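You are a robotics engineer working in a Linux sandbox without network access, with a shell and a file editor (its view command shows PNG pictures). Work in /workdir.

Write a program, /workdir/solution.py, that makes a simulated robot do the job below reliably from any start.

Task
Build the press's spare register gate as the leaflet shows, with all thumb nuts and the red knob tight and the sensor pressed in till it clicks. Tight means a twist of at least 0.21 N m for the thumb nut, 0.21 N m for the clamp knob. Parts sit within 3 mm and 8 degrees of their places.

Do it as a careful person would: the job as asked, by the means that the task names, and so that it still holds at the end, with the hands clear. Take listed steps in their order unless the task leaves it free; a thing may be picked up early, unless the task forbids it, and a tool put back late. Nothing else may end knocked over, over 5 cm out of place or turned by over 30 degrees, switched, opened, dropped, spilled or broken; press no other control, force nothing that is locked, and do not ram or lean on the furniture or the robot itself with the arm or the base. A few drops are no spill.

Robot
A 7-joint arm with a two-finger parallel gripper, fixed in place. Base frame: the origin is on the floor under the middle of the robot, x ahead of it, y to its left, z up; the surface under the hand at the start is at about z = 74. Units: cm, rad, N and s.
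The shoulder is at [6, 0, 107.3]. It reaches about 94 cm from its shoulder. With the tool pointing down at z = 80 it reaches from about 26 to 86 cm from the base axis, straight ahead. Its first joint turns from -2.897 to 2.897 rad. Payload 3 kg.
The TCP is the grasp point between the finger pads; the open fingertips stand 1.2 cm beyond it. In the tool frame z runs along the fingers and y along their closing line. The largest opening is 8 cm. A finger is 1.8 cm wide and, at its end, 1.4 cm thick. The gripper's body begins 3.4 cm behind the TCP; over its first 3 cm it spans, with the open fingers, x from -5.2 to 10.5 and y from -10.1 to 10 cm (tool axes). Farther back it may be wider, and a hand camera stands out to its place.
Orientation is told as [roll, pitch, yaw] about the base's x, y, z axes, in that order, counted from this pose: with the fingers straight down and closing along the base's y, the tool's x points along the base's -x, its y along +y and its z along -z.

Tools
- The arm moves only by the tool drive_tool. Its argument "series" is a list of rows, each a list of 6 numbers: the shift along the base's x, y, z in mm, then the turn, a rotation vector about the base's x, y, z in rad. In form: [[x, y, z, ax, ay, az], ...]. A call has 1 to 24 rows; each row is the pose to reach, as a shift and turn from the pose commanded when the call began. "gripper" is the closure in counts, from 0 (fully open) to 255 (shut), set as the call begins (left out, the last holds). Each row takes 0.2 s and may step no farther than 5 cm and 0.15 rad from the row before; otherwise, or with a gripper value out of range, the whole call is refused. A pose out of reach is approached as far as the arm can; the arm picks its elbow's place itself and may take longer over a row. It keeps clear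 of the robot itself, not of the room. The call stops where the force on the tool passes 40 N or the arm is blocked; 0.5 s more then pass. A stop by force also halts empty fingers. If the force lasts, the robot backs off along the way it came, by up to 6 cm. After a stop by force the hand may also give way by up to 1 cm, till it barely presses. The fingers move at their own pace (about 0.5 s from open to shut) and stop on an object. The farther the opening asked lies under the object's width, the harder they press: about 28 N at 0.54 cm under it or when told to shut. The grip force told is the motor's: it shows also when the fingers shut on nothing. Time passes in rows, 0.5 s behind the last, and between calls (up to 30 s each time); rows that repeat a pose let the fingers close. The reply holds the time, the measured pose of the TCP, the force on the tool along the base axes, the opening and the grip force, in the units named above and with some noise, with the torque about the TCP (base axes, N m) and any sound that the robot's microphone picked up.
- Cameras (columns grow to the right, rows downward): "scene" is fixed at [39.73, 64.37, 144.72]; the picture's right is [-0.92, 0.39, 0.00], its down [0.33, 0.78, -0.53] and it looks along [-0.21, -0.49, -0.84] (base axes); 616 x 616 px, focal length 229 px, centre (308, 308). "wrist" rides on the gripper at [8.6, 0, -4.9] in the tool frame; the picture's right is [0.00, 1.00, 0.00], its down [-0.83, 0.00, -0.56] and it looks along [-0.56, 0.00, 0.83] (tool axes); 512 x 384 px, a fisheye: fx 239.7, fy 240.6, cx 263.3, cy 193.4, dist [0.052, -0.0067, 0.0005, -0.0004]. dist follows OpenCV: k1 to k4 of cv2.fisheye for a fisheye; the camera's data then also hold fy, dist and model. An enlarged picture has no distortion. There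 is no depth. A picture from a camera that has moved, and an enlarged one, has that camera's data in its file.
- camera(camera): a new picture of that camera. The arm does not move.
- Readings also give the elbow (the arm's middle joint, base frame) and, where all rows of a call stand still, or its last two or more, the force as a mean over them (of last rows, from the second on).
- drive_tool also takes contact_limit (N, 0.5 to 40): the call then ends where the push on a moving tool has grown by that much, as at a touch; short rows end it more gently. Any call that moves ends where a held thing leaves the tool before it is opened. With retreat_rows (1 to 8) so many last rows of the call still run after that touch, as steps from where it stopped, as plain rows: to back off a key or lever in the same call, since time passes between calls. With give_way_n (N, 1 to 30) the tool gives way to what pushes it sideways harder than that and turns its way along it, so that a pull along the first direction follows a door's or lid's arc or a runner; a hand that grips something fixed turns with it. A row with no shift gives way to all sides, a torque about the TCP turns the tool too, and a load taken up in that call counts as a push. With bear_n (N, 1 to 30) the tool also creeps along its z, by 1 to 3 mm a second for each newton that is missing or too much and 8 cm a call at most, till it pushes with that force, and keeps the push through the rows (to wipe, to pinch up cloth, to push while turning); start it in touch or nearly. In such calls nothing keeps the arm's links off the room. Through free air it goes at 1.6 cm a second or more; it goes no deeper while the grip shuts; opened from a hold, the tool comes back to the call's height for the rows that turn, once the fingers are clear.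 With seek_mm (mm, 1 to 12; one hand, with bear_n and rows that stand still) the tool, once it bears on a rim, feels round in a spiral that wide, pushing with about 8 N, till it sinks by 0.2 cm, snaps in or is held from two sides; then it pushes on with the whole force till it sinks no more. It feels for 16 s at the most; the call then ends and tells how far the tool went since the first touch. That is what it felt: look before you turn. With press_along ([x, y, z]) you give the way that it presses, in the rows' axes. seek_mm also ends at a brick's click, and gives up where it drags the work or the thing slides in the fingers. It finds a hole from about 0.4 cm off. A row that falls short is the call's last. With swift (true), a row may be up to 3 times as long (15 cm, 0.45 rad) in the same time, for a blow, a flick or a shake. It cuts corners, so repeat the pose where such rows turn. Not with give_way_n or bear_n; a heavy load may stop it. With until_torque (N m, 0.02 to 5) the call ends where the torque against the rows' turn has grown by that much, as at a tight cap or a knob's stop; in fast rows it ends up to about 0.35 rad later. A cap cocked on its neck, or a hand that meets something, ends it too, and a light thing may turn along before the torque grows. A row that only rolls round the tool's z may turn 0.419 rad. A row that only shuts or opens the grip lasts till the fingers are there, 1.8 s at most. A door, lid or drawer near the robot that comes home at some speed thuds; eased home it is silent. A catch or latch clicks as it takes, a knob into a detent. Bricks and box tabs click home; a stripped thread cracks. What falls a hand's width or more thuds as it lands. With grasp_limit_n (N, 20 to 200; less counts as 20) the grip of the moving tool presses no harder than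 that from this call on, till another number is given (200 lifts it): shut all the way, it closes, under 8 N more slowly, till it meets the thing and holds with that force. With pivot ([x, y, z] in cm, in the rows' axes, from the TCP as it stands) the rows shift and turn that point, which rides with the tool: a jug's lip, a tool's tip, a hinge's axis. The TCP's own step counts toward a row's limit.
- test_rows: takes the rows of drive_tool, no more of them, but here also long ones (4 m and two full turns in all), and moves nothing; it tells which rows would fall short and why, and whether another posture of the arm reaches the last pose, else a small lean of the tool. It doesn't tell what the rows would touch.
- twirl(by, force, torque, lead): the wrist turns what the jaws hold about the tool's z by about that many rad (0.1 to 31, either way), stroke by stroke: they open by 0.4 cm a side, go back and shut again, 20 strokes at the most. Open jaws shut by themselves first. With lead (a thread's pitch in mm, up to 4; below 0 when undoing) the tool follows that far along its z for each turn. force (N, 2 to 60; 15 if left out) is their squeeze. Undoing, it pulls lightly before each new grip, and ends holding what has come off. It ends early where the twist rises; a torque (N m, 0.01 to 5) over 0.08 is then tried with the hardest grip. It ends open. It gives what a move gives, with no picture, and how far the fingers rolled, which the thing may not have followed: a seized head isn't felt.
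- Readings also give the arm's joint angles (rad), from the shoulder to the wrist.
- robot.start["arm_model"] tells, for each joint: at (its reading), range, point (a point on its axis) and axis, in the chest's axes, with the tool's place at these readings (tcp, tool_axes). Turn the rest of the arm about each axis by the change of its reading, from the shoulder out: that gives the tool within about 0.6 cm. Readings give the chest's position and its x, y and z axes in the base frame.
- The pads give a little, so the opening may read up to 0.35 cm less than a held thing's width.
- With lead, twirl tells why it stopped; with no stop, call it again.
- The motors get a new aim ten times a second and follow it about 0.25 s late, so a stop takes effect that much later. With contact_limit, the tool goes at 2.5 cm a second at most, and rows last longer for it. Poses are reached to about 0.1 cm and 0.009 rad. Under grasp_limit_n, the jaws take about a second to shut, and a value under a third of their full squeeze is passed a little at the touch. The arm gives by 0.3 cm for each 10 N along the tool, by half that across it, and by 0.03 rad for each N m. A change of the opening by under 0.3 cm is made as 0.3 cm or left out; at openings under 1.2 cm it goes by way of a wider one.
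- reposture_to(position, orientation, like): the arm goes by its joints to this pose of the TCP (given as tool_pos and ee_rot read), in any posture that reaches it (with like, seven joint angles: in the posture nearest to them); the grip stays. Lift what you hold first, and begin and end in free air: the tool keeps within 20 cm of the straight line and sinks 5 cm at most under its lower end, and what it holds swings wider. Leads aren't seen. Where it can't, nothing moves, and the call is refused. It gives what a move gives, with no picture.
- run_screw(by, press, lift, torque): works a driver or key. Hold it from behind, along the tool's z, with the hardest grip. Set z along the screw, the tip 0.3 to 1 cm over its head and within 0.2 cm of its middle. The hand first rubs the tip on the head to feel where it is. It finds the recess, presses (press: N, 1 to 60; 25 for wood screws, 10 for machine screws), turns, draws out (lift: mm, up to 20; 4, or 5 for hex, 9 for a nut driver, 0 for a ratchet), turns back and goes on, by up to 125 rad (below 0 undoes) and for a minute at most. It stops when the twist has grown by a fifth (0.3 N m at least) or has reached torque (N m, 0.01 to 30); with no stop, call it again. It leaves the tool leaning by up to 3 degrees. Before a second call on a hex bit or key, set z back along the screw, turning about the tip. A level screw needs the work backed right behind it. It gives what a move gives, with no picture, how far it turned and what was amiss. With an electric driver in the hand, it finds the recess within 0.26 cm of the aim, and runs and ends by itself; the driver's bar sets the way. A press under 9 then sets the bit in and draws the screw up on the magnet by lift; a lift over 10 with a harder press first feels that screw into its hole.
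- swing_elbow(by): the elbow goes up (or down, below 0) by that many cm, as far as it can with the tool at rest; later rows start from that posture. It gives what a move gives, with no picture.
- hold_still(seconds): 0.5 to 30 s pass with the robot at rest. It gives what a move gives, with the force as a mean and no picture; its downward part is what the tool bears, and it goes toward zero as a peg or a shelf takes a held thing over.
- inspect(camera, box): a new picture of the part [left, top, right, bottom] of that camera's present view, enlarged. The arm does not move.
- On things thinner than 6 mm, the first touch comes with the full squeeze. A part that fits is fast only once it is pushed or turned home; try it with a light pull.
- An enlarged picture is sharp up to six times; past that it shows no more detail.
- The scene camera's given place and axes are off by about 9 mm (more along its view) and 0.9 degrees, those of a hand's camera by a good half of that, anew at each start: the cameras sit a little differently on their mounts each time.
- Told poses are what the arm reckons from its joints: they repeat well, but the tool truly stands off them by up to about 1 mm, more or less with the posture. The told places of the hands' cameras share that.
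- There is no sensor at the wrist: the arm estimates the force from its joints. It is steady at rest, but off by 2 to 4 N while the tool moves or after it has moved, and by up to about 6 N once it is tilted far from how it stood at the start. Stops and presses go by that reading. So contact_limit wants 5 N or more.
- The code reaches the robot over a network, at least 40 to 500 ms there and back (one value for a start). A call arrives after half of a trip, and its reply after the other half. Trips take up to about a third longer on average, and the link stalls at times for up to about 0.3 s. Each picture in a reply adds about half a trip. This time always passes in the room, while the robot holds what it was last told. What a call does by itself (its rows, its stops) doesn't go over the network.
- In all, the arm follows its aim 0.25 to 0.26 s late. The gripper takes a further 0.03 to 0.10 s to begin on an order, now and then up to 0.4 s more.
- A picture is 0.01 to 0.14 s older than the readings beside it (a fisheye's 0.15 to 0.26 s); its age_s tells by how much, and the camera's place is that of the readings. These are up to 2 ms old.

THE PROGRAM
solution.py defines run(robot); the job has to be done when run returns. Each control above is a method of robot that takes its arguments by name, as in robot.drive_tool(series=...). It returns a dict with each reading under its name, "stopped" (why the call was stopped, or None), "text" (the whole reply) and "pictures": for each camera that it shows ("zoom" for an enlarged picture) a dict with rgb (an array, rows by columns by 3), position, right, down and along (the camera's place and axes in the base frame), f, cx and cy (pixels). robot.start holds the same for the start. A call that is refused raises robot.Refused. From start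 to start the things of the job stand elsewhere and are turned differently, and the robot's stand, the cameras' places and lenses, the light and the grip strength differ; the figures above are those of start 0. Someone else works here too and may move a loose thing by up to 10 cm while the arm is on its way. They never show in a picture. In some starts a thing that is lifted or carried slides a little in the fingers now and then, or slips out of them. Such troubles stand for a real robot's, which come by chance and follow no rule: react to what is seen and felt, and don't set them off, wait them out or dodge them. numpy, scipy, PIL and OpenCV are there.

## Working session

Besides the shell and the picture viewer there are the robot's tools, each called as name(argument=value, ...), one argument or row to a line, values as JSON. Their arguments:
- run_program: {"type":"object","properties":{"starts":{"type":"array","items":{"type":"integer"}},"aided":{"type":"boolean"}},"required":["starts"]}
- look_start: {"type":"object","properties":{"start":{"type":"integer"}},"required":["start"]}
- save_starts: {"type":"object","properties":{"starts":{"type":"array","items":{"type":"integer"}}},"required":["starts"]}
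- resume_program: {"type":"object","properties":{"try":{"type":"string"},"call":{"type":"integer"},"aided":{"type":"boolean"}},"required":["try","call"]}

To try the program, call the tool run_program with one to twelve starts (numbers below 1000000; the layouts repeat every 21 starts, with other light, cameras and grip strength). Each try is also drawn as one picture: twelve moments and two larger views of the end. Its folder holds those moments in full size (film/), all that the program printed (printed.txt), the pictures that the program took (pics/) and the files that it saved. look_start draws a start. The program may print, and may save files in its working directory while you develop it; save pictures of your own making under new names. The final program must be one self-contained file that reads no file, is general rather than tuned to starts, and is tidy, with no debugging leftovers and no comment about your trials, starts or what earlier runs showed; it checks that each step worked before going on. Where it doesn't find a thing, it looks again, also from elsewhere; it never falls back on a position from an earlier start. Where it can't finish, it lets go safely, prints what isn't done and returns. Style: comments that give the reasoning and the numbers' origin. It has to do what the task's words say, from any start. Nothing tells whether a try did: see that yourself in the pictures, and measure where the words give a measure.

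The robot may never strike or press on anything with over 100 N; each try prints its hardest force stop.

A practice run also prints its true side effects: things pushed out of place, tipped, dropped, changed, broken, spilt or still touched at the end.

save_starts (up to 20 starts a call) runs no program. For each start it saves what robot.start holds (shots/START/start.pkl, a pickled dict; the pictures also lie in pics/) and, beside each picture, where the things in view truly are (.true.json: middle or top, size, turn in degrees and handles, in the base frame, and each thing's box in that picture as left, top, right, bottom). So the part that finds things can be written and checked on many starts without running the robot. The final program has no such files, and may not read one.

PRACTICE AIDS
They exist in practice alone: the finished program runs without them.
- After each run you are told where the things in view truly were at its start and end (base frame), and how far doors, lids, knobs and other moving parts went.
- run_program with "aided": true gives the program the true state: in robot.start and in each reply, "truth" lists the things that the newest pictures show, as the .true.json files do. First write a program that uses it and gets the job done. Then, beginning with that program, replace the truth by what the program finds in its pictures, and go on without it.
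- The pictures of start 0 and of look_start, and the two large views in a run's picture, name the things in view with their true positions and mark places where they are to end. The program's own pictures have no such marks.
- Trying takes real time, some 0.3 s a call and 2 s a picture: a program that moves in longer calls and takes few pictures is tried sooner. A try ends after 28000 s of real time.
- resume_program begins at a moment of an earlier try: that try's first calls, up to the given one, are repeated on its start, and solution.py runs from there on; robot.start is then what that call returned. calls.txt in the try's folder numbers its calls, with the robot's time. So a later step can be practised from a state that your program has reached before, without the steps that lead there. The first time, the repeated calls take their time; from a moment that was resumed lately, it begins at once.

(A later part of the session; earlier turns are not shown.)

View /workdir/view/a.png

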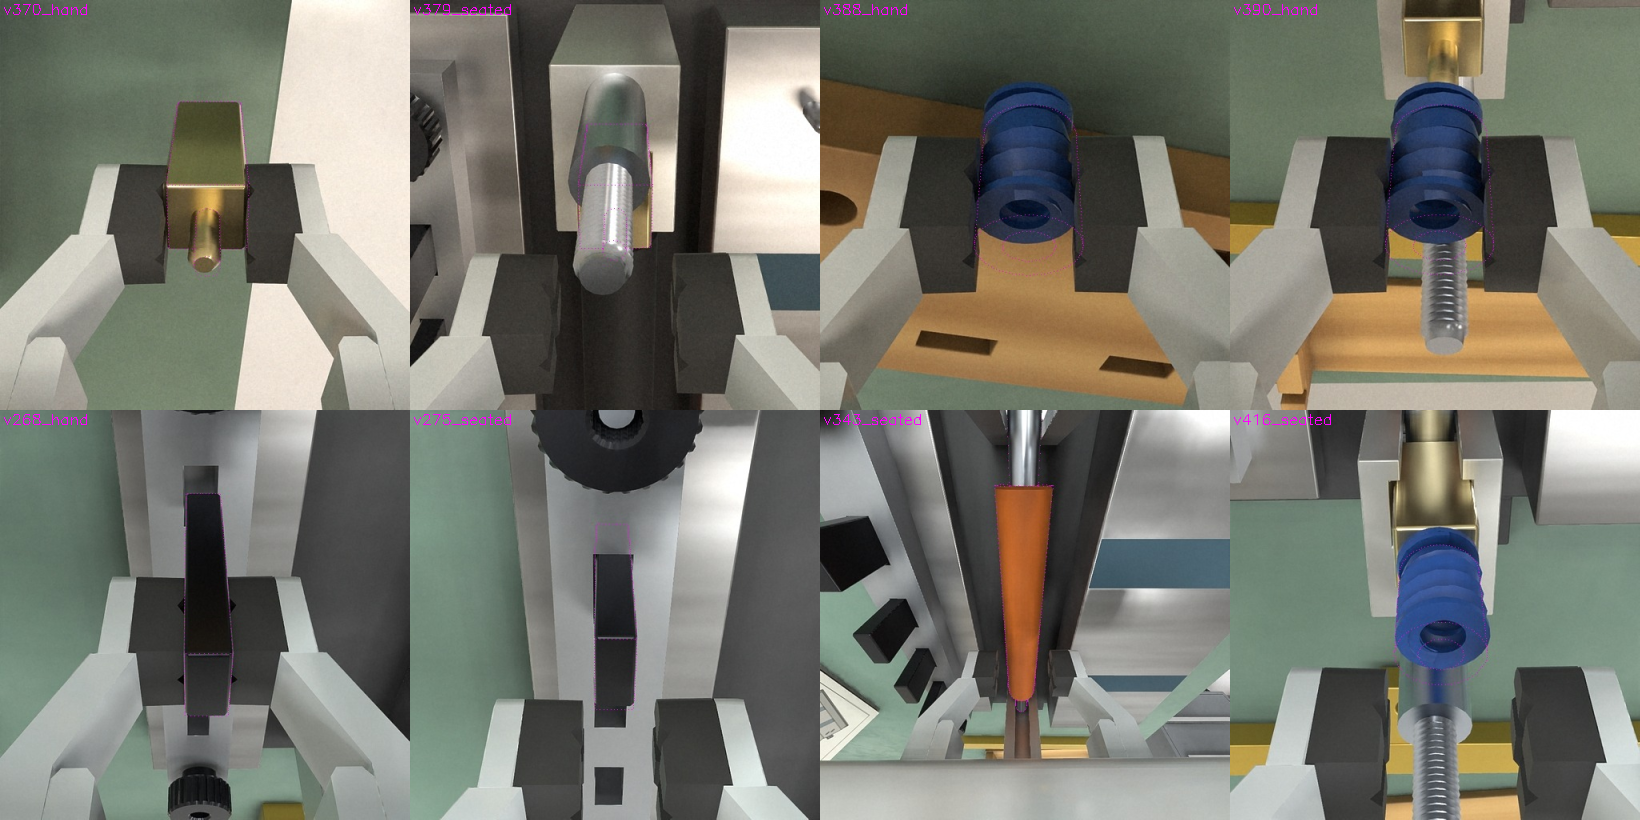

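```bash
cd /workdir && wc -l src/* && cat src/00_head.py src/10_geom.py src/20_shapes.py src/25_models.py src/27_seats.py
```

```text
   18 src/00_head.py
   65 src/10_geom.py
  118 src/20_shapes.py
  143 src/25_models.py
   24 src/27_seats.py
  186 src/30_vision.py
   68 src/35_calib.py
  257 src/40_scene.py
  133 src/50_arm.py
  187 src/55_grasp.py
  109 src/60_survey.py
  242 src/70_job.py
   88 src/90_dev.py
 1638 total
"""Builds the press's spare register gate as its leaflet shows.

Lengths are in cm, angles in rad, forces in N.
"""
import collections
import functools
import itertools

import cv2
import numpy as np
from scipy.ndimage import maximum_filter1d
from scipy.optimize import least_squares
from scipy.spatial.transform import Rotation

BENCH = 74.0                      # the bench top as the task gives it; refined from the gate's base
SHOULDER = np.array([6.0, 0.0, 107.3])
LENS = (0.052, -0.0067, 0.0005, -0.0004)      # the wrist camera's distortion, from the task
LENS_RADIUS = 262                 # px; farther from its centre the fisheye picture is black


# ---------------------------------------------------------------- poses (4 x 4, cm)
norm = np.linalg.norm


def unit(v):
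    return np.asarray(v, float) / norm(v)


def wrap(a, period=2 * np.pi):
    return (a + period / 2) % period - period / 2


def shift(x=0.0, y=0.0, z=0.0):
    T = np.eye(4)
    T[:3, 3] = x, y, z
    return T


def turn(x=0.0, y=0.0, z=0.0):
    """The turn with this rotation vector."""
    T = np.eye(4)
    T[:3, :3] = cv2.Rodrigues(np.array([x, y, z], float))[0]
    return T


def nudge(v):
    """Three shifts and a rotation vector as a pose."""
    return shift(*v[:3]) @ turn(*v[3:6])


def inv(T):
    out = np.eye(4)
    out[:3, :3] = T[:3, :3].T
    out[:3, 3] = -T[:3, :3].T @ T[:3, 3]
    return out


def apply(T, pts):
    return np.asarray(pts, float) @ T[:3, :3].T + T[:3, 3]


def rotvec(T):
    return Rotation.from_matrix(T[:3, :3]).as_rotvec()


def yaw_of(T):
    return np.arctan2(T[1, 0], T[0, 0])


def between(A, B):
    """The shift and the turn, both in the robot's axes, that take pose A to pose B."""
    return np.r_[B[:3, 3] - A[:3, 3], rotvec(B @ inv(A))]


def moved(T, v):
    return shift(*(T[:3, 3] + v[:3])) @ turn(*v[3:6]) @ shift(*-T[:3, 3]) @ T


def line(A, B, step, angle=0.12):
    """Poses from A (left out) straight to B, at most `step` and `angle` apart."""
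    v = between(A, B)
    n = int(max(1, np.ceil(norm(v[:3]) / step), np.ceil(norm(v[3:]) / angle)))
    return [moved(A, v * k / n) for k in range(1, n + 1)]


# ---------------------------------------------------------------- shapes and their outlines
class Shape:
    """Boxes, round rods and marks on upward faces, in a thing's own frame."""

    def __init__(self, boxes=(), rods=(), rings=(), lines=(), hidden=(), slack=-0.02):
        self.boxes = [np.array(b, float).reshape(3, 2) for b in boxes]    # x0 x1 y0 y1 z0 z1
        self.rods = [tuple(map(float, r)) for r in rods]                  # x y radius z0 z1
        self.rings = list(rings)                                          # x y z radius
        self.lines = [np.array(l, float).reshape(2, 3) for l in lines]    # both ends
        self.hidden = [np.array(b, float).reshape(3, 2) for b in hidden]  # hide things, show no edges
        self.slack = slack                                                # margin when it hides others
        self.solids = np.array(self.boxes + self.hidden
                               + [[(x - r, x + r), (y - r, y + r), (z0, z1)] for x, y, r, z0, z1 in self.rods])
        self.low, self.high = self.solids[:, :, 0].min(0), self.solids[:, :, 1].max(0)
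        self.middle = (self.low + self.high) / 2
        self.size = norm(self.high - self.low)

    def outline(self, eye, step):
        """Points about `step` apart, and their tangents, on the edges that face the eye."""
        pts, tans = [], []

        def line(a, b):
            n = max(2, int(round(norm(b - a) / step)))
            pts.append(a + np.outer((np.arange(n) + 0.5) / n, b - a))
            tans.append(np.tile(unit(b - a), (n, 1)))

        def ring(x, y, z, r, whole):
            n = max(10, int(round(2 * np.pi * r / step)))
            a = (np.arange(n) + 0.5) * 2 * np.pi / n
            c, s = np.cos(a), np.sin(a)
            keep = np.full(n, True) if whole else (eye[0] - x) * c + (eye[1] - y) * s > r
            pts.append(np.c_[x + r * c, y + r * s, np.full(n, z)][keep])
            tans.append(np.c_[-s, c, 0 * c][keep])

        for box in self.boxes:
            for k in range(3):
                i, j = (k + 1) % 3, (k + 2) % 3
                for si in (0, 1):
                    for sj in (0, 1):
                        if (eye[i] > box[i, si]) == si or (eye[j] > box[j, sj]) == sj:
                            a, b = np.zeros(3), np.zeros(3)
                            a[i] = b[i] = box[i, si]
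                            a[j] = b[j] = box[j, sj]
                            a[k], b[k] = box[k]
                            line(a, b)
        for x, y, r, z0, z1 in self.rods:
            ring(x, y, z1, r, eye[2] > z1)
            ring(x, y, z0, r, eye[2] < z0)
            away = np.hypot(eye[0] - x, eye[1] - y)
            if away > 1.05 * r:
                for side in (-1, 1):
                    a = np.arctan2(eye[1] - y, eye[0] - x) + side * np.arccos(r / away)
                    line(np.array([x + r * np.cos(a), y + r * np.sin(a), z0]),
                         np.array([x + r * np.cos(a), y + r * np.sin(a), z1]))
        for x, y, z, r in self.rings:
            if eye[2] > z:
                ring(x, y, z, r, True)
        for a, b in self.lines:
            if eye[2] > min(a[2], b[2]):
                line(a, b)
        pts, tans = np.vstack(pts), np.vstack(tans)
        seen = ~self.hides(pts, eye)
        return pts[seen], tans[seen]

    def hides(self, pts, eye, grow=-0.02):
        """Which of the points lie behind the shape, grown by `grow`, for this eye."""
        d = eye - pts
        d = np.where(np.abs(d) < 1e-9, 1e-9, d)
        hit = np.zeros(len(pts), bool)
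        for box in self.boxes + self.hidden:
            t0, t1 = (box[:, 0] - grow - pts) / d, (box[:, 1] + grow - pts) / d
            hit |= np.maximum(np.minimum(t0, t1).max(1), 0) < np.minimum(np.maximum(t0, t1).min(1), 1)
        a = (d[:, :2] ** 2).sum(1)
        for x, y, r, z0, z1 in self.rods:
            o = pts[:, :2] - (x, y)
            mid = -(o * d[:, :2]).sum(1) / a
            half = np.sqrt(np.maximum(mid ** 2 - ((o ** 2).sum(1) - (r + grow) ** 2) / a, 0))
            t0, t1 = (z0 - grow - pts[:, 2]) / d[:, 2], (z1 + grow - pts[:, 2]) / d[:, 2]
            hit |= (np.maximum(np.maximum(mid - half, np.minimum(t0, t1)), 0)
                    < np.minimum(np.minimum(mid + half, np.maximum(t0, t1)), 1))
        return hit

    def distance(self, pts):
        """How far each point is from the shape; below zero inside."""
        best = np.full(len(pts), np.inf)
        for box in self.boxes + self.hidden:
            out = np.abs(pts - box.mean(1)) - (box[:, 1] - box[:, 0]) / 2
            best = np.minimum(best, norm(np.maximum(out, 0), axis=1) + np.minimum(out.max(1), 0))
        for x, y, r, z0, z1 in self.rods:
            side, end = np.hypot(pts[:, 0] - x, pts[:, 1] - y) - r, np.abs(pts[:, 2] - (z0 + z1) / 2) - (z1 - z0) / 2
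            best = np.minimum(best, np.hypot(np.maximum(side, 0), np.maximum(end, 0))
                              + np.minimum(np.maximum(side, end), 0))
        return best

    @functools.cache
    def skin(self, step):
        """Points on the surface, at most `step` apart."""
        def ticks(a, b):
            return np.linspace(a, b, int(np.ceil((b - a) / step)) + 1)

        pts = []
        for box in self.boxes + self.hidden:
            grid = np.stack(np.meshgrid(*(ticks(*ends) for ends in box)), -1).reshape(-1, 3)
            pts.append(grid[((grid == box[:, 0]) | (grid == box[:, 1])).any(1)])
        for x, y, r, z0, z1 in self.rods:
            for radius in ticks(0, r):
                a = np.linspace(0, 2 * np.pi, max(8, int(8 * radius / step)), endpoint=False)
                pts += [np.c_[x + radius * np.cos(a), y + radius * np.sin(a), 0 * a + z]
                        for z in (ticks(z0, z1) if radius == r else (z0, z1))]
        pts = np.unique(np.vstack(pts), axis=0)
        return pts[self.distance(pts) > -0.01]


def rectangle(x0, x1, y0, y1, z):
    c = [(x0, y0, z), (x1, y0, z), (x1, y1, z), (x0, y1, z)]
    return [(c[k], c[(k + 1) % 4]) for k in range(4)]


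# ---------------------------------------------------------------- the things of the job
# All sizes were measured by fitting these outlines to enlarged pictures from several sides.
# The gate's frame: origin on the bench midway between the towers, x from the feed table
# (front) to the rear table, y to the left.
SIDES = (1, -1)


def span(side, a, b):
    return sorted((side * a, side * b))


def tower_top(s):
    """The T-shaped opening: a 1.8 cm pocket for the block and a 1.3 cm slot for the shafts."""
    half = [(0.65, 9.5), (0.65, 10.0), (0.9, 10.0), (0.9, 11.8)]
    path = [(x, s * y, 7.2) for x, y in half] + [(-x, s * y, 7.2) for x, y in half[::-1]]
    return list(zip(path, path[1:]))


BASE = Shape(
    boxes=[(-12.5, 9.1, -15, 15, 0, 0.6), (-12.5, -3.1, -14, 14, 0.6, 3.6), (3.5, 9.1, -14, 14, 0.6, 2.0)]
    + [(-1.5, 1.5, *span(s, 9.5, 14), 0.6, 7.2) for s in SIDES],
    rods=[(-10.3, -11.4, 0.3, 3.6, 6.3), (-5.9, -11.4, 0.28, 3.6, 5.0),
          (-9.5, 11.4, 0.28, 3.6, 4.9), (-6.7, 11.4, 0.28, 3.6, 4.9)]
    + [r for s in SIDES for r in ((6.7, s * 10.8, 0.3, 2.0, 4.6), (0, s * 13.1, 0.7, 7.2, 10.9),
                                  (0, s * 13.1, 0.3, 10.9, 13.3))],
    lines=[((-12.5, y, 3.6), (-3.1, y, 3.6)) for y in (-6.2, -3.8, 3.8, 6.2)] + tower_top(1) + tower_top(-1),
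    hidden=[(-2.9, -0.5, *span(s, 15, 17.4), 0, 0.75) for s in SIDES])


UPRIGHT, FLIPPED, ON_SIDE, ON_END = np.eye(4), turn(x=np.pi), turn(x=np.pi / 2), turn(y=np.pi / 2)


class Kind:
    """A sort of thing: its shape, its colour and the ways it can rest.

    colour is the mean and the spread of its tones against the bench's (see Picture.tones).
    spins is how often it looks the same in a turn about its own z; 0 stands for round.
    """

    def __init__(self, name, shape, colour, spins, rests=(UPRIGHT,)):
        self.name, self.shape, self.spins = name, shape, spins
        self.colour = np.array(colour, float).reshape(2, 3)
        self.cores = [Shape(boxes=[box]) for box in shape.boxes] or [Shape(rods=shape.rods[:1])]    # of that colour
        self.rests = []                 # each with its middle over the origin and its foot at z = 0
        for rest in rests:
            pts = apply(rest, shape.skin(0.5))
            self.rests.append(shift(*-(pts.min(0) + pts.max(0))[:2] / 2, -pts[:, 2].min()) @ rest)
        self.bench_rests = list(self.rests)

    def yaws(self, rest, step):
        """The turns about the vertical that look different in that rest, `step` cm apart at its ends."""
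        if abs(rest[2, 2]) > 0.9:
            period = 2 * np.pi / self.spins if self.spins else 0
        else:
            period = 2 * np.pi if self in (SENSOR, BLOCK, LEAFLET) else np.pi
        n = max(1, int(np.ceil(period * self.shape.size / step)))
        return np.arange(n) * period / n

    def likeness(self, tones):
        return np.exp(-0.5 * (((tones - self.colour[0]) / self.colour[1]) ** 4).sum(-1))


STEEL = (0.2, -0.03, -0.13, 1.0, 0.16, 0.07)
WOOD = (0.0, -0.72, -0.05, 0.8, 0.28, 0.1)
SLOTS = (-6, -2, 2, 6)
ROLLER = Shape(rods=[(0, 0, 1.2, -8, 8), (0, 0, 0.6, 8, 11.6), (0, 0, 0.6, -11.6, -8)])

BAR = Kind("head stop bar", Shape(
    boxes=[(-12.4, 12.4, -1.4, 1.4, 0, 1.4)], rings=[(s * 10.8, 0, 1.4, 0.44) for s in SIDES],
    lines=[l for x in SLOTS for l in rectangle(x - 1.04, x + 1.04, -0.44, 0.44, 1.4)]), STEEL, 2, (UPRIGHT, ON_SIDE))
FINGER = Kind("stop finger", Shape(boxes=[(-1, 1, -0.4, 0.4, 0, 4)]), (-1.1, -0.4, -0.08, 0.65, 0.65, 0.15), 2,
              (UPRIGHT, ON_SIDE, ON_END))         # black, but its sides mirror the wood
NUT = Kind("thumb nut", Shape(rods=[(0, 0, 1.3, 0.4, 1.6), (0, 0, 0.75, 0, 0.4)], rings=[(0, 0, 1.6, 0.47)]),
           (-0.6, -0.03, -0.13, 1.3, 0.2, 0.08), 0, (UPRIGHT, ON_SIDE, FLIPPED))
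DRIVE = Kind("drive roller", ROLLER, (-0.15, -1.42, -0.03, 0.7, 0.35, 0.15), 0, (ON_END,))
PINCH = Kind("pinch roller", ROLLER, (-1.0, -0.06, -0.12, 0.6, 0.25, 0.1), 0, (ON_END,))
BLOCK = Kind("bearing block", Shape(boxes=[(-0.82, 0.82, -0.82, 0.82, 0, 3.3)], rods=[(0, 0, 0.24, 3.3, 4.5)]),
             (0, -0.45, 0.02, 0.9, 0.28, 0.15), 4, (UPRIGHT, ON_SIDE))
SPRING = Kind("pinch spring", Shape(rods=[(0, 0, 0.8, 0, 2.0)], rings=[(0, 0, 2.0, 0.39)]),
              (-0.3, 0.8, -0.17, 0.9, 0.5, 0.15), 0, (UPRIGHT, ON_SIDE))
BRIDGE = Kind("bridge bar", Shape(
    boxes=[(-14.6, 14.6, -1.2, 1.2, 0, 1.2), (-1.35, 1.35, 1.2, 5.2, 0, 1.2)],
    rings=[(s * 13.1, 0, 1.2, 0.46) for s in SIDES] + [(0, 3.8, 1.2, 0.68)]), (0.2, -1.05, 0.17, 0.8, 0.45, 0.15), 1)
SENSOR = Kind("sheet sensor", Shape(rods=[(0, 0, 1.1, 3.0, 5.55), (0, 0, 0.6, 0, 3.0)]),
              (0, -1.5, 0.35, 0.8, 0.55, 0.25), 0, (ON_END, FLIPPED))
PAD = Kind("jogger pad", Shape(boxes=[(-2.5, 2.5, -0.9, 0.9, 0, 2.2)], rings=[(s * 1.4, 0, 2.2, 0.35) for s in SIDES]),
           STEEL, 2, (UPRIGHT, ON_SIDE, ON_END))
GUIDE = Kind("side guide", Shape(boxes=[(-3.8, 3.8, -1.2, 1.2, 0, 1.4)], rings=[(s * 2.2, 0, 1.4, 0.38) for s in SIDES]),
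             STEEL, 2, (UPRIGHT, ON_SIDE))
KNOB = Kind("clamp knob", Shape(rods=[(0, 0, 1.55, 0.4, 1.6), (0, 0, 0.75, 0, 0.4)], rings=[(0, 0, 1.6, 0.45)]),
            (-0.3, -1.0, -0.5, 0.9, 0.45, 0.22), 0, (UPRIGHT, ON_SIDE, FLIPPED))

RACK = Kind("rack", Shape(
    boxes=[(-11, 11, -5, 5, 0, 1.8)], rings=[(-7, 2.8, 1.8, 0.67)],
    lines=[l for x in (2.8, 8.4) for l in rectangle(x - 0.93, x + 0.93, 1.87, 3.73, 1.8)]), WOOD, 1)
RACK_SEATS = [shift(x, -2.8, 0.6) for x in (-8.4, -2.8, 2.8, 8.4)]
CRADLE = Kind("cradle", Shape(
    boxes=[(-11, 11, -5, 5, 0, 0.6)]
    + [(*span(s, 9.6, 11), *y, 0.6, 3.0) for s in SIDES for y in ((-5, -3.65), (-2.35, 2.35), (3.65, 5))]), WOOD, 2)
CRADLE.cores = CRADLE.cores[:1]
for roller in DRIVE, PINCH:
    roller.rests.insert(0, shift(z=2.6) @ ON_END)       # in the cradle's notches
# An A3 board that leans back at 60 degrees, its lower edge 0.7 cm over the bench.
LEAFLET = Kind("leaflet", Shape(boxes=[(0, 29.7, -21, 21, -0.4, 0)], slack=0.8), (0.4, -0.12, -0.1, 0.6, 0.16, 0.07), 1)
LEAFLET.rests = [shift(z=0.7) @ turn(y=-np.pi / 3)]
LEAFLET.cores = [Shape(boxes=[(0, 4, -21, 21, -0.4, 0)])]    # seen from above, only its foot lies where it seems to
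STAND = Kind("stand", Shape(boxes=[(0, 20, -21.3, 21.3, -1, 0.4)], slack=0.3), STEEL, 1)      # the plate under it
GATE = Kind("base", BASE, STEEL, 1)
FIXTURES = (GATE, RACK, CRADLE)


# ---------------------------------------------------------------- the hand, in the tool's frame
# From the task's figures, and from side views in the scene camera.
DOWN = np.diag([-1.0, 1, -1, 1])        # the tool's pose at zero roll, pitch and yaw
CAMERA = shift(8.6, 0, -4.9)            # its axes: right, down, along
CAMERA[:3, :3] = np.array([(0, 1, 0), (-0.8267, 0, -0.5627), (-0.5627, 0, 0.8267)]).T
PALM = [(-2.1, 2.1, -10.2, 10.2, -5.5, -3.4), (-3.0, 3.0, -10.4, 10.4, -11, -5.5), (-5.2, -2.5, -2, 2, -8.4, -4.5),
        (7.2, 11.1, -1.7, 1.7, -8.3, -4.7), (3, 8, -0.6, 0.6, -10, -7)]          # the last two: camera and bracket
WRIST = Shape(boxes=[(-6, 8, -9, 9, -15.5, -10)], rods=[(0, 0, 14, -28, -15.5)])


def finger_boxes(opening):
    h = opening / 2
    return [box for s in SIDES for box in ((-0.9, 0.9, *span(s, h, h + 1.4), -0.7, 1.2),
                                           (-1.0, 1.0, *span(s, h + 0.6, h + 2.1), -1.4, -0.7),
                                           (-1.05, 1.05, *span(s, h + 1.2, h + 2.75), -3.4, -1.4))]


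@functools.cache
def hand_shape(opening):
    """As much of the hand as its camera can see."""
    return Shape(hidden=finger_boxes(opening) + PALM[:1], slack=0.15)


@functools.cache
def hand_points(opening):
    """Points on the hand, close enough that no stud fits between those that come near one."""
    palm = Shape(boxes=PALM)
    near = palm.skin(0.55)
    return np.vstack([Shape(boxes=finger_boxes(opening)).skin(0.5), near[near[:, 2] > -6.2] + (0, 0, 0.2),
                      palm.skin(1.6), WRIST.skin(4.0)])


# ---------------------------------------------------------------- the leaflet's steps
# Each seat: its name, the part, the seat of what carries it (None for the base), the part's pose
# on that, and how far over its seat the part can first touch a stud or a rim.
Seat = collections.namedtuple("Seat", "name kind on pose entry")
ACROSS = turn(z=np.pi / 2)
SIDE_NAMES = ((1, "left"), (-1, "right"))
SEATS = (
    [Seat("head stop bar", BAR, None, shift(6.7, 0, 2.0) @ ACROSS, 2.6)]
    + [Seat(f"{name} bar nut", NUT, None, shift(6.7, s * 10.8, 3.4), 1.2) for s, name in SIDE_NAMES]
    + [Seat(f"stop finger {k + 1}", FINGER, "head stop bar", shift(x), 1.4) for k, x in enumerate(SLOTS)]
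    + [Seat("drive roller", DRIVE, None, shift(z=2.4) @ ON_SIDE, 5.4),
       Seat("pinch roller", PINCH, None, shift(z=4.8) @ ON_SIDE, 3.0)]
    + [Seat(f"{name} block", BLOCK, None, shift(0, s * 10.9, 5.4), 1.8) for s, name in SIDE_NAMES]
    + [Seat(f"{name} spring", SPRING, f"{name} block", shift(z=3.3), 1.2) for _, name in SIDE_NAMES]
    + [Seat("bridge bar", BRIDGE, None, shift(z=10.9) @ ACROSS, 2.4)]
    + [Seat(f"{name} bridge nut", NUT, None, shift(0, s * 13.1, 12.1), 1.2) for s, name in SIDE_NAMES]
    + [Seat("sheet sensor", SENSOR, "bridge bar", shift(0, 3.8, -1.8), 3.0),
       Seat("jogger pad", PAD, None, shift(-8.1, 11.4, 3.6), 1.3),
       Seat("side guide", GUIDE, None, shift(-8.1, -11.4, 3.6), 2.7),
       Seat("clamp knob", KNOB, None, shift(-10.3, -11.4, 5.0), 1.3)])
SCREWED = (NUT, KNOB)
COUNTS = collections.Counter(seat.kind for seat in SEATS)
```

```bash
cd /workdir && cat src/30_vision.py src/35_calib.py
```

```text
# ---------------------------------------------------------------- pictures
class Picture:
    """A picture with its camera.  `mount` is the error of the `told` camera pose, in its own axes."""

    def __init__(self, data, told, mount):
        self.rgb, self.told = data["rgb"], told
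        self.height, self.width = self.rgb.shape[:2]
        self.f = np.array([data["f"], data.get("fy", data["f"])])
        self.centre = np.array([data["cx"], data["cy"]]) - 0.5
        self.dist = data["dist"] if data.get("model") == "fisheye" else None
        self.set_mount(mount)
        # The root evens out the grain between light and dark areas.
        self.soft = cv2.GaussianBlur(np.sqrt(self.rgb.astype(np.float32)), (0, 0), 0.8)
        self.grain = np.median(norm(self.soft[::3, 1:] - self.soft[::3, :-1], axis=2))
        self.hand = []                  # (shape, pose) of the fingers
        self.maps = {}

    def set_mount(self, mount):
        self.pose = self.told @ mount
        self.eye = self.pose[:3, 3]

    def project(self, pts, pose=None):
        q = apply(inv(self.pose if pose is None else pose), pts)
        if self.dist is None:
            return q[..., :2] / np.maximum(q[..., 2:], 1e-3) * self.f + self.centre
        return fisheye(q, self.dist) * self.f + self.centre

    def inside(self, px, margin=0):
        ok = ((px >= margin) & (px <= np.array([self.width, self.height]) - 1 - margin)).all(-1)
        if self.dist is not None:
            ok &= norm(px - self.centre, axis=-1) < LENS_RADIUS
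        return ok

    def sample(self, image, px):
        px = px.astype(np.float32)
        return cv2.remap(image, px[..., 0], px[..., 1], cv2.INTER_LINEAR, borderMode=cv2.BORDER_REPLICATE)

    def ground(self, px, height):
        """Where the ray through a pixel meets that height."""
        xy = (np.asarray(px, float) - self.centre) / self.f
        if self.dist is not None:
            xy = cv2.fisheye.undistortPoints(xy.reshape(1, 1, 2), np.eye(3), np.array(self.dist)).ravel()
        ray = self.pose[:3, :3] @ (*xy, 1)
        return self.eye + ray * (height - self.eye[2]) / min(ray[2], -1e-3)

    def scale(self, point):
        """Pixels per cm at that point."""
        return self.f[0] / norm(point - self.eye)


def fisheye(q, k):
    r = np.maximum(np.hypot(q[..., 0], q[..., 1]), 1e-9)
    a = np.arctan2(r, q[..., 2])
    return q[..., :2] * (a * (1 + k[0] * a ** 2 + k[1] * a ** 4 + k[2] * a ** 6 + k[3] * a ** 8) / r)[..., None]


def tones(soft):
    """Log brightness, blueness and greenness: light and colour cast only add constants to these."""
    r, g, b = np.moveaxis(2 * np.log(soft + 0.7), -1, 0)
    return np.stack([(r + g + b) / 3, b - r, g - (r + b) / 2], -1)


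# ---------------------------------------------------------------- fitting outlines to edges
def in_sight(pic, pts, blockers, margin=4):
    """Which of the points are in the picture and behind nothing."""
    keep = pic.inside(pic.project(pts), margin) & (apply(inv(pic.pose), pts)[:, 2] > 1)
    rays = pts - pic.eye
    rays /= norm(rays, axis=1, keepdims=True)
    for shape, pose in list(blockers) + pic.hand:
        near = keep & (norm(np.cross(rays, apply(pose, shape.middle) - pic.eye), axis=1) < shape.size / 2 + 0.5)
        if near.any():
            back = inv(pose)
            keep[near] = ~shape.hides(apply(back, pts[near]), apply(back, pic.eye), shape.slack)
    return keep


def visible_outline(pic, shape, pose, blockers, step):
    """The outline's points and tangents (own frame) that this picture can show."""
    pts, tans = shape.outline(apply(inv(pose), pic.eye), step)
    keep = in_sight(pic, apply(pose, pts), blockers)
    return pts[keep], tans[keep]


def normals(pic, pose, pts, tans):
    px = pic.project(apply(pose, pts))
    along = pic.project(apply(pose, pts + 0.01 * tans)) - px
    along /= norm(along, axis=1, keepdims=True) + 1e-9
    return px, along, np.c_[-along[:, 1], along[:, 0]]


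def nearest_edges(pic, px, along, across, window):
    """For each point, the offset (px) and weight of the best edge across the outline."""
    pitch = max(0.5, window / 16)
    steps = np.arange(-window - 2 * pitch, window + 2.01 * pitch, pitch)
    rays = px[:, None] + across[:, None] * steps[:, None]
    before, after = (pic.sample(pic.soft, rays + s * along[:, None]) + pic.sample(pic.soft, rays + 3 * s * along[:, None])
                     for s in SIDES)
    profile = (before + after) / 4
    slope = norm(profile[:, 2:] - profile[:, :-2], axis=2) / (2 * pitch)
    askew = norm(before - after, axis=2)[:, 2:-2] / 8          # the slope along the outline
    a, b, c, steps = slope[:, :-2], slope[:, 1:-1], slope[:, 2:], steps[2:-2]
    peak = (b >= a) & (b > c) & (b > max(0.12, 1.5 * pic.grain)) & (b > 2 * askew)
    merit = np.where(peak, np.minimum(b, 0.8) * np.exp(-1.4 * (steps / window) ** 2), 0)
    k = merit.argmax(1)
    a, b, c = (v[np.arange(len(k)), k] for v in (a, b, c))
    offset = steps[k] + 0.5 * pitch * (a - c) / np.minimum(a - 2 * b + c, -1e-6)
    return offset, np.where(merit.max(1) > 0, np.minimum(b / 0.6, 1), 0)


def fit(shape, pose, pics, sigma, windows, blockers=(), axes=None):
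    """Moves a shape till its outline lies on the pictures' edges.

    sigma is the doubt in the given pose: shifts and turns about the shape's middle in `axes`
    (the robot's if None).  windows are the search widths in cm, one for each round.
    Returns the pose and the share of the outline that lies on an edge.
    """
    frame = np.eye(4) if axes is None else axes.copy()
    frame[:3, 3] = apply(pose, shape.middle)
    local = inv(frame) @ pose
    sigma = np.maximum(sigma, 1e-5)
    x, support = np.zeros(6), 0.0
    for width in windows:
        now = frame @ nudge(x) @ local
        rows = []
        for pic in pics:
            scale = pic.scale(frame[:3, 3])
            pts, tans = visible_outline(pic, shape, now, blockers, max(4 / scale, shape.size / 150))
            if len(pts) < 6:
                continue
            px, along, across = normals(pic, now, pts, tans)
            window = max(2.5, width * scale)
            offset, weight = nearest_edges(pic, px, along, across, window)
            slopes = [((pic.project(apply(frame @ nudge(x + d) @ local, pts)) - px) * across).sum(1) / 1e-4
                      for d in 1e-4 * np.eye(6)]
            # An edge is placed to about half a pixel, and never better than its bevel of 0.15 mm.
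            noise = np.hypot(0.5, 0.015 * scale)
            rows.append(np.c_[np.array(slopes).T / noise, offset / noise, weight,
                              np.full(len(pts), max(1.2, window / noise / 3))])
        if not rows:
            return pose, 0.0
        rows = np.vstack(rows)
        J, offset, weight, spread = rows[:, :6], rows[:, 6], rows[:, 7], rows[:, 8]
        step = np.zeros(6)
        for _ in range(6):
            # Neighbours on one edge err alike, so ten of them count as one measurement.
            w = 0.1 * weight / (1 + ((offset - J @ step) / spread) ** 2) ** 2
            step = np.linalg.solve(J.T @ (J * w[:, None]) + np.diag(sigma ** -2.0), J.T @ (w * offset) - x / sigma ** 2)
        x = x + step
        support = np.mean(np.minimum(2 * weight, 1) * (np.abs(offset - J @ step) < 2.5))
    return frame @ nudge(x) @ local, support


def edge_maps(pic, shrink):
    """Edge strength for eight directions in the picture made smaller, spread by a pixel."""
    if shrink not in pic.maps:
        small = cv2.resize(pic.soft, None, fx=1 / shrink, fy=1 / shrink, interpolation=cv2.INTER_AREA)
        gx, gy = (cv2.Sobel(small, -1, *d, scale=1 / 8) for d in ((1, 0), (0, 1)))
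        power = [norm(gx * np.cos(a) + gy * np.sin(a), axis=2) for a in np.arange(8) * np.pi / 8]
        clear = [np.tanh(np.maximum(power[k] - 1.5 * power[(k + 4) % 8] - 0.05, 0) / 0.4) for k in range(8)]
        pic.maps[shrink] = np.array([cv2.GaussianBlur(c, (0, 0), 0.6) for c in clear], np.float32)
    return pic.maps[shrink]


def search(shape, poses, pic, reach, blockers=(), cell=0.12):
    """Slides the outline of each pose over the picture, up to `reach` cm; the best come first."""
    middle = apply(poses[0], shape.middle)
    scale = pic.scale(middle)
    shrink = max(1, int(round(scale * cell)))
    r = int(np.ceil(reach * scale / shrink))
    maps = np.pad(edge_maps(pic, shrink), ((0, 0), (r + 1, r + 1), (r + 1, r + 1)))
    found = []
    for pose in poses:
        pts, tans = visible_outline(pic, shape, pose, blockers, shape.size / 22)
        if len(pts) < 12:
            continue
        px, _, across = normals(pic, pose, pts, tans)
        way = np.round(np.arctan2(across[:, 1], across[:, 0]) / (np.pi / 8)).astype(int) % 8
        at = np.round((px + 0.5) / shrink - 0.5).astype(int) + 1
        votes = sum(maps[k, v:v + 2 * r + 1, u:u + 2 * r + 1] for k, (u, v) in zip(way, at))
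        v, u = np.unravel_index(votes.argmax(), votes.shape)
        moved = pic.ground(pic.project(apply(pose, shape.middle)) + shrink * np.array([u - r, v - r]),
                           apply(pose, shape.middle)[2])
        found.append((votes[v, u] / (len(pts) + 10), shift(*(moved - apply(pose, shape.middle))) @ pose))
    return sorted(found, key=lambda f: -f[0])


# ---------------------------------------------------------------- the base and the camera's mount
FLAT = np.array([1, 1, 0.05, 0.002, 0.002, 0.1])      # doubt in the pose of a thing that lies on a known top


def spot_base(pic):
    """Rough poses of the base from the two blue belts on its feed table, the likeliest first."""
    cell = 0.5
    xs, ys = (np.arange(c - 60, c + 60, cell) for c in pic.eye[:2])
    px = pic.project(np.stack(np.broadcast_arrays(xs[None], ys[:, None], BENCH + 3.6), -1))
    seen = pic.inside(px)
    top = tones(pic.sample(pic.soft, px))[..., 1:]
    blue, green = np.moveaxis(np.where(seen[..., None], top, np.median(top[seen], 0)).astype(np.float32), -1, 0)
    k = np.arange(-32, 33) * cell
    found = []
    for yaw in np.radians(np.arange(0, 360, 6)):
        x = k[None] * np.cos(yaw) + k[:, None] * np.sin(yaw) - 7.8
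        y = np.abs(k[:, None] * np.cos(yaw) - k[None] * np.sin(yaw))
        grey = (x > -12.3) & (x < 6) & (y < np.where(x < -3.3, 12, 8))
        belt = grey & (x < -3.1) & (y > 3.8) & (y < 6.2)
        share = belt.sum() / grey.sum()
        mean = (grey / grey.sum()).astype(np.float32)
        contrast = cv2.filter2D(blue, -1, (belt / belt.sum() - mean).astype(np.float32))
        spread = sum(cv2.filter2D(c * c, -1, mean) - cv2.filter2D(c, -1, mean) ** 2 for c in (blue, green))
        match = contrast * np.sqrt(share / (1 - share) / (np.maximum(spread, 0) + 0.03 ** 2))
        i, j = np.unravel_index(match.argmax(), match.shape)
        found.append((match[i, j], shift(xs[j], ys[i], BENCH) @ turn(z=yaw) @ shift(x=7.8)))
    found.sort(key=lambda f: -f[0])
    fits = [fit(BASE, pose, [pic], FLAT, (1.0, 0.7, 0.5, 0.3)) for match, pose in found[:8] if match > 0.5]
    return sorted(fits, key=lambda f: -f[1])


def calibrate(pics, base):
    """The error of the camera's mount, and the base's pose, from pictures with the hand turned differently.

    The base stands still, so whatever makes it seem to move from picture to picture is the mount's error.
    Returns the mount, the base's pose and the remaining misfit in pixels.
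    """
    def misfit(x):
        pose = base @ nudge(x[6:])
        out = [(pic.project(apply(pose, pts), pic.told @ nudge(x[:6])) - px).ravel() * 3 / np.sqrt(len(pts))
               for pic, pts, px in views]
        # The mount's stated error, a level base, and the bench's height to the arm's accuracy.
        return np.concatenate(out + [x[:3] / 0.6, x[3:6] / 0.012, x[9:11] / 0.002, [(pose[2, 3] - BENCH) / 0.1]])

    x = np.zeros(12)
    for first in (True, False, False):          # each round starts the outlines nearer to their edges
        views = []
        for pic in pics:
            pic.set_mount(nudge(x[:6]))
            starts = [base @ nudge(x[6:])]
            if first:
                turned = [base @ turn(z=a) for a in np.radians((-3, -1.5, 0, 1.5, 3))]
                starts = [pose for _, pose in search(BASE, turned, pic, 3.0, cell=0.2)[:2]]
            fits = [fit(BASE, pose, [pic], np.array([1, 1, 1, 0.02, 0.02, 0.03]), (0.6, 0.4, 0.3, 0.2, 0.1, 0.1))
                    for pose in starts]
            pose, support = max(fits, key=lambda f: f[1], default=(None, 0))
            if support > 0.5:
                pts = visible_outline(pic, BASE, pose, (), 1.5)[0]
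                views.append((pic, pts, pic.project(apply(pose, pts))))
        if len(views) < len(pics) - 1:
            return np.eye(4), base, np.inf
        best = least_squares(misfit, x, x_scale=[1, 1, 1, 0.03, 0.03, 0.03] * 2)
        x = best.x
    for pic in pics:
        pic.set_mount(nudge(x[:6]))
    return nudge(x[:6]), base @ nudge(x[6:]), np.sqrt(2 * best.cost / len(views)) / 3
```

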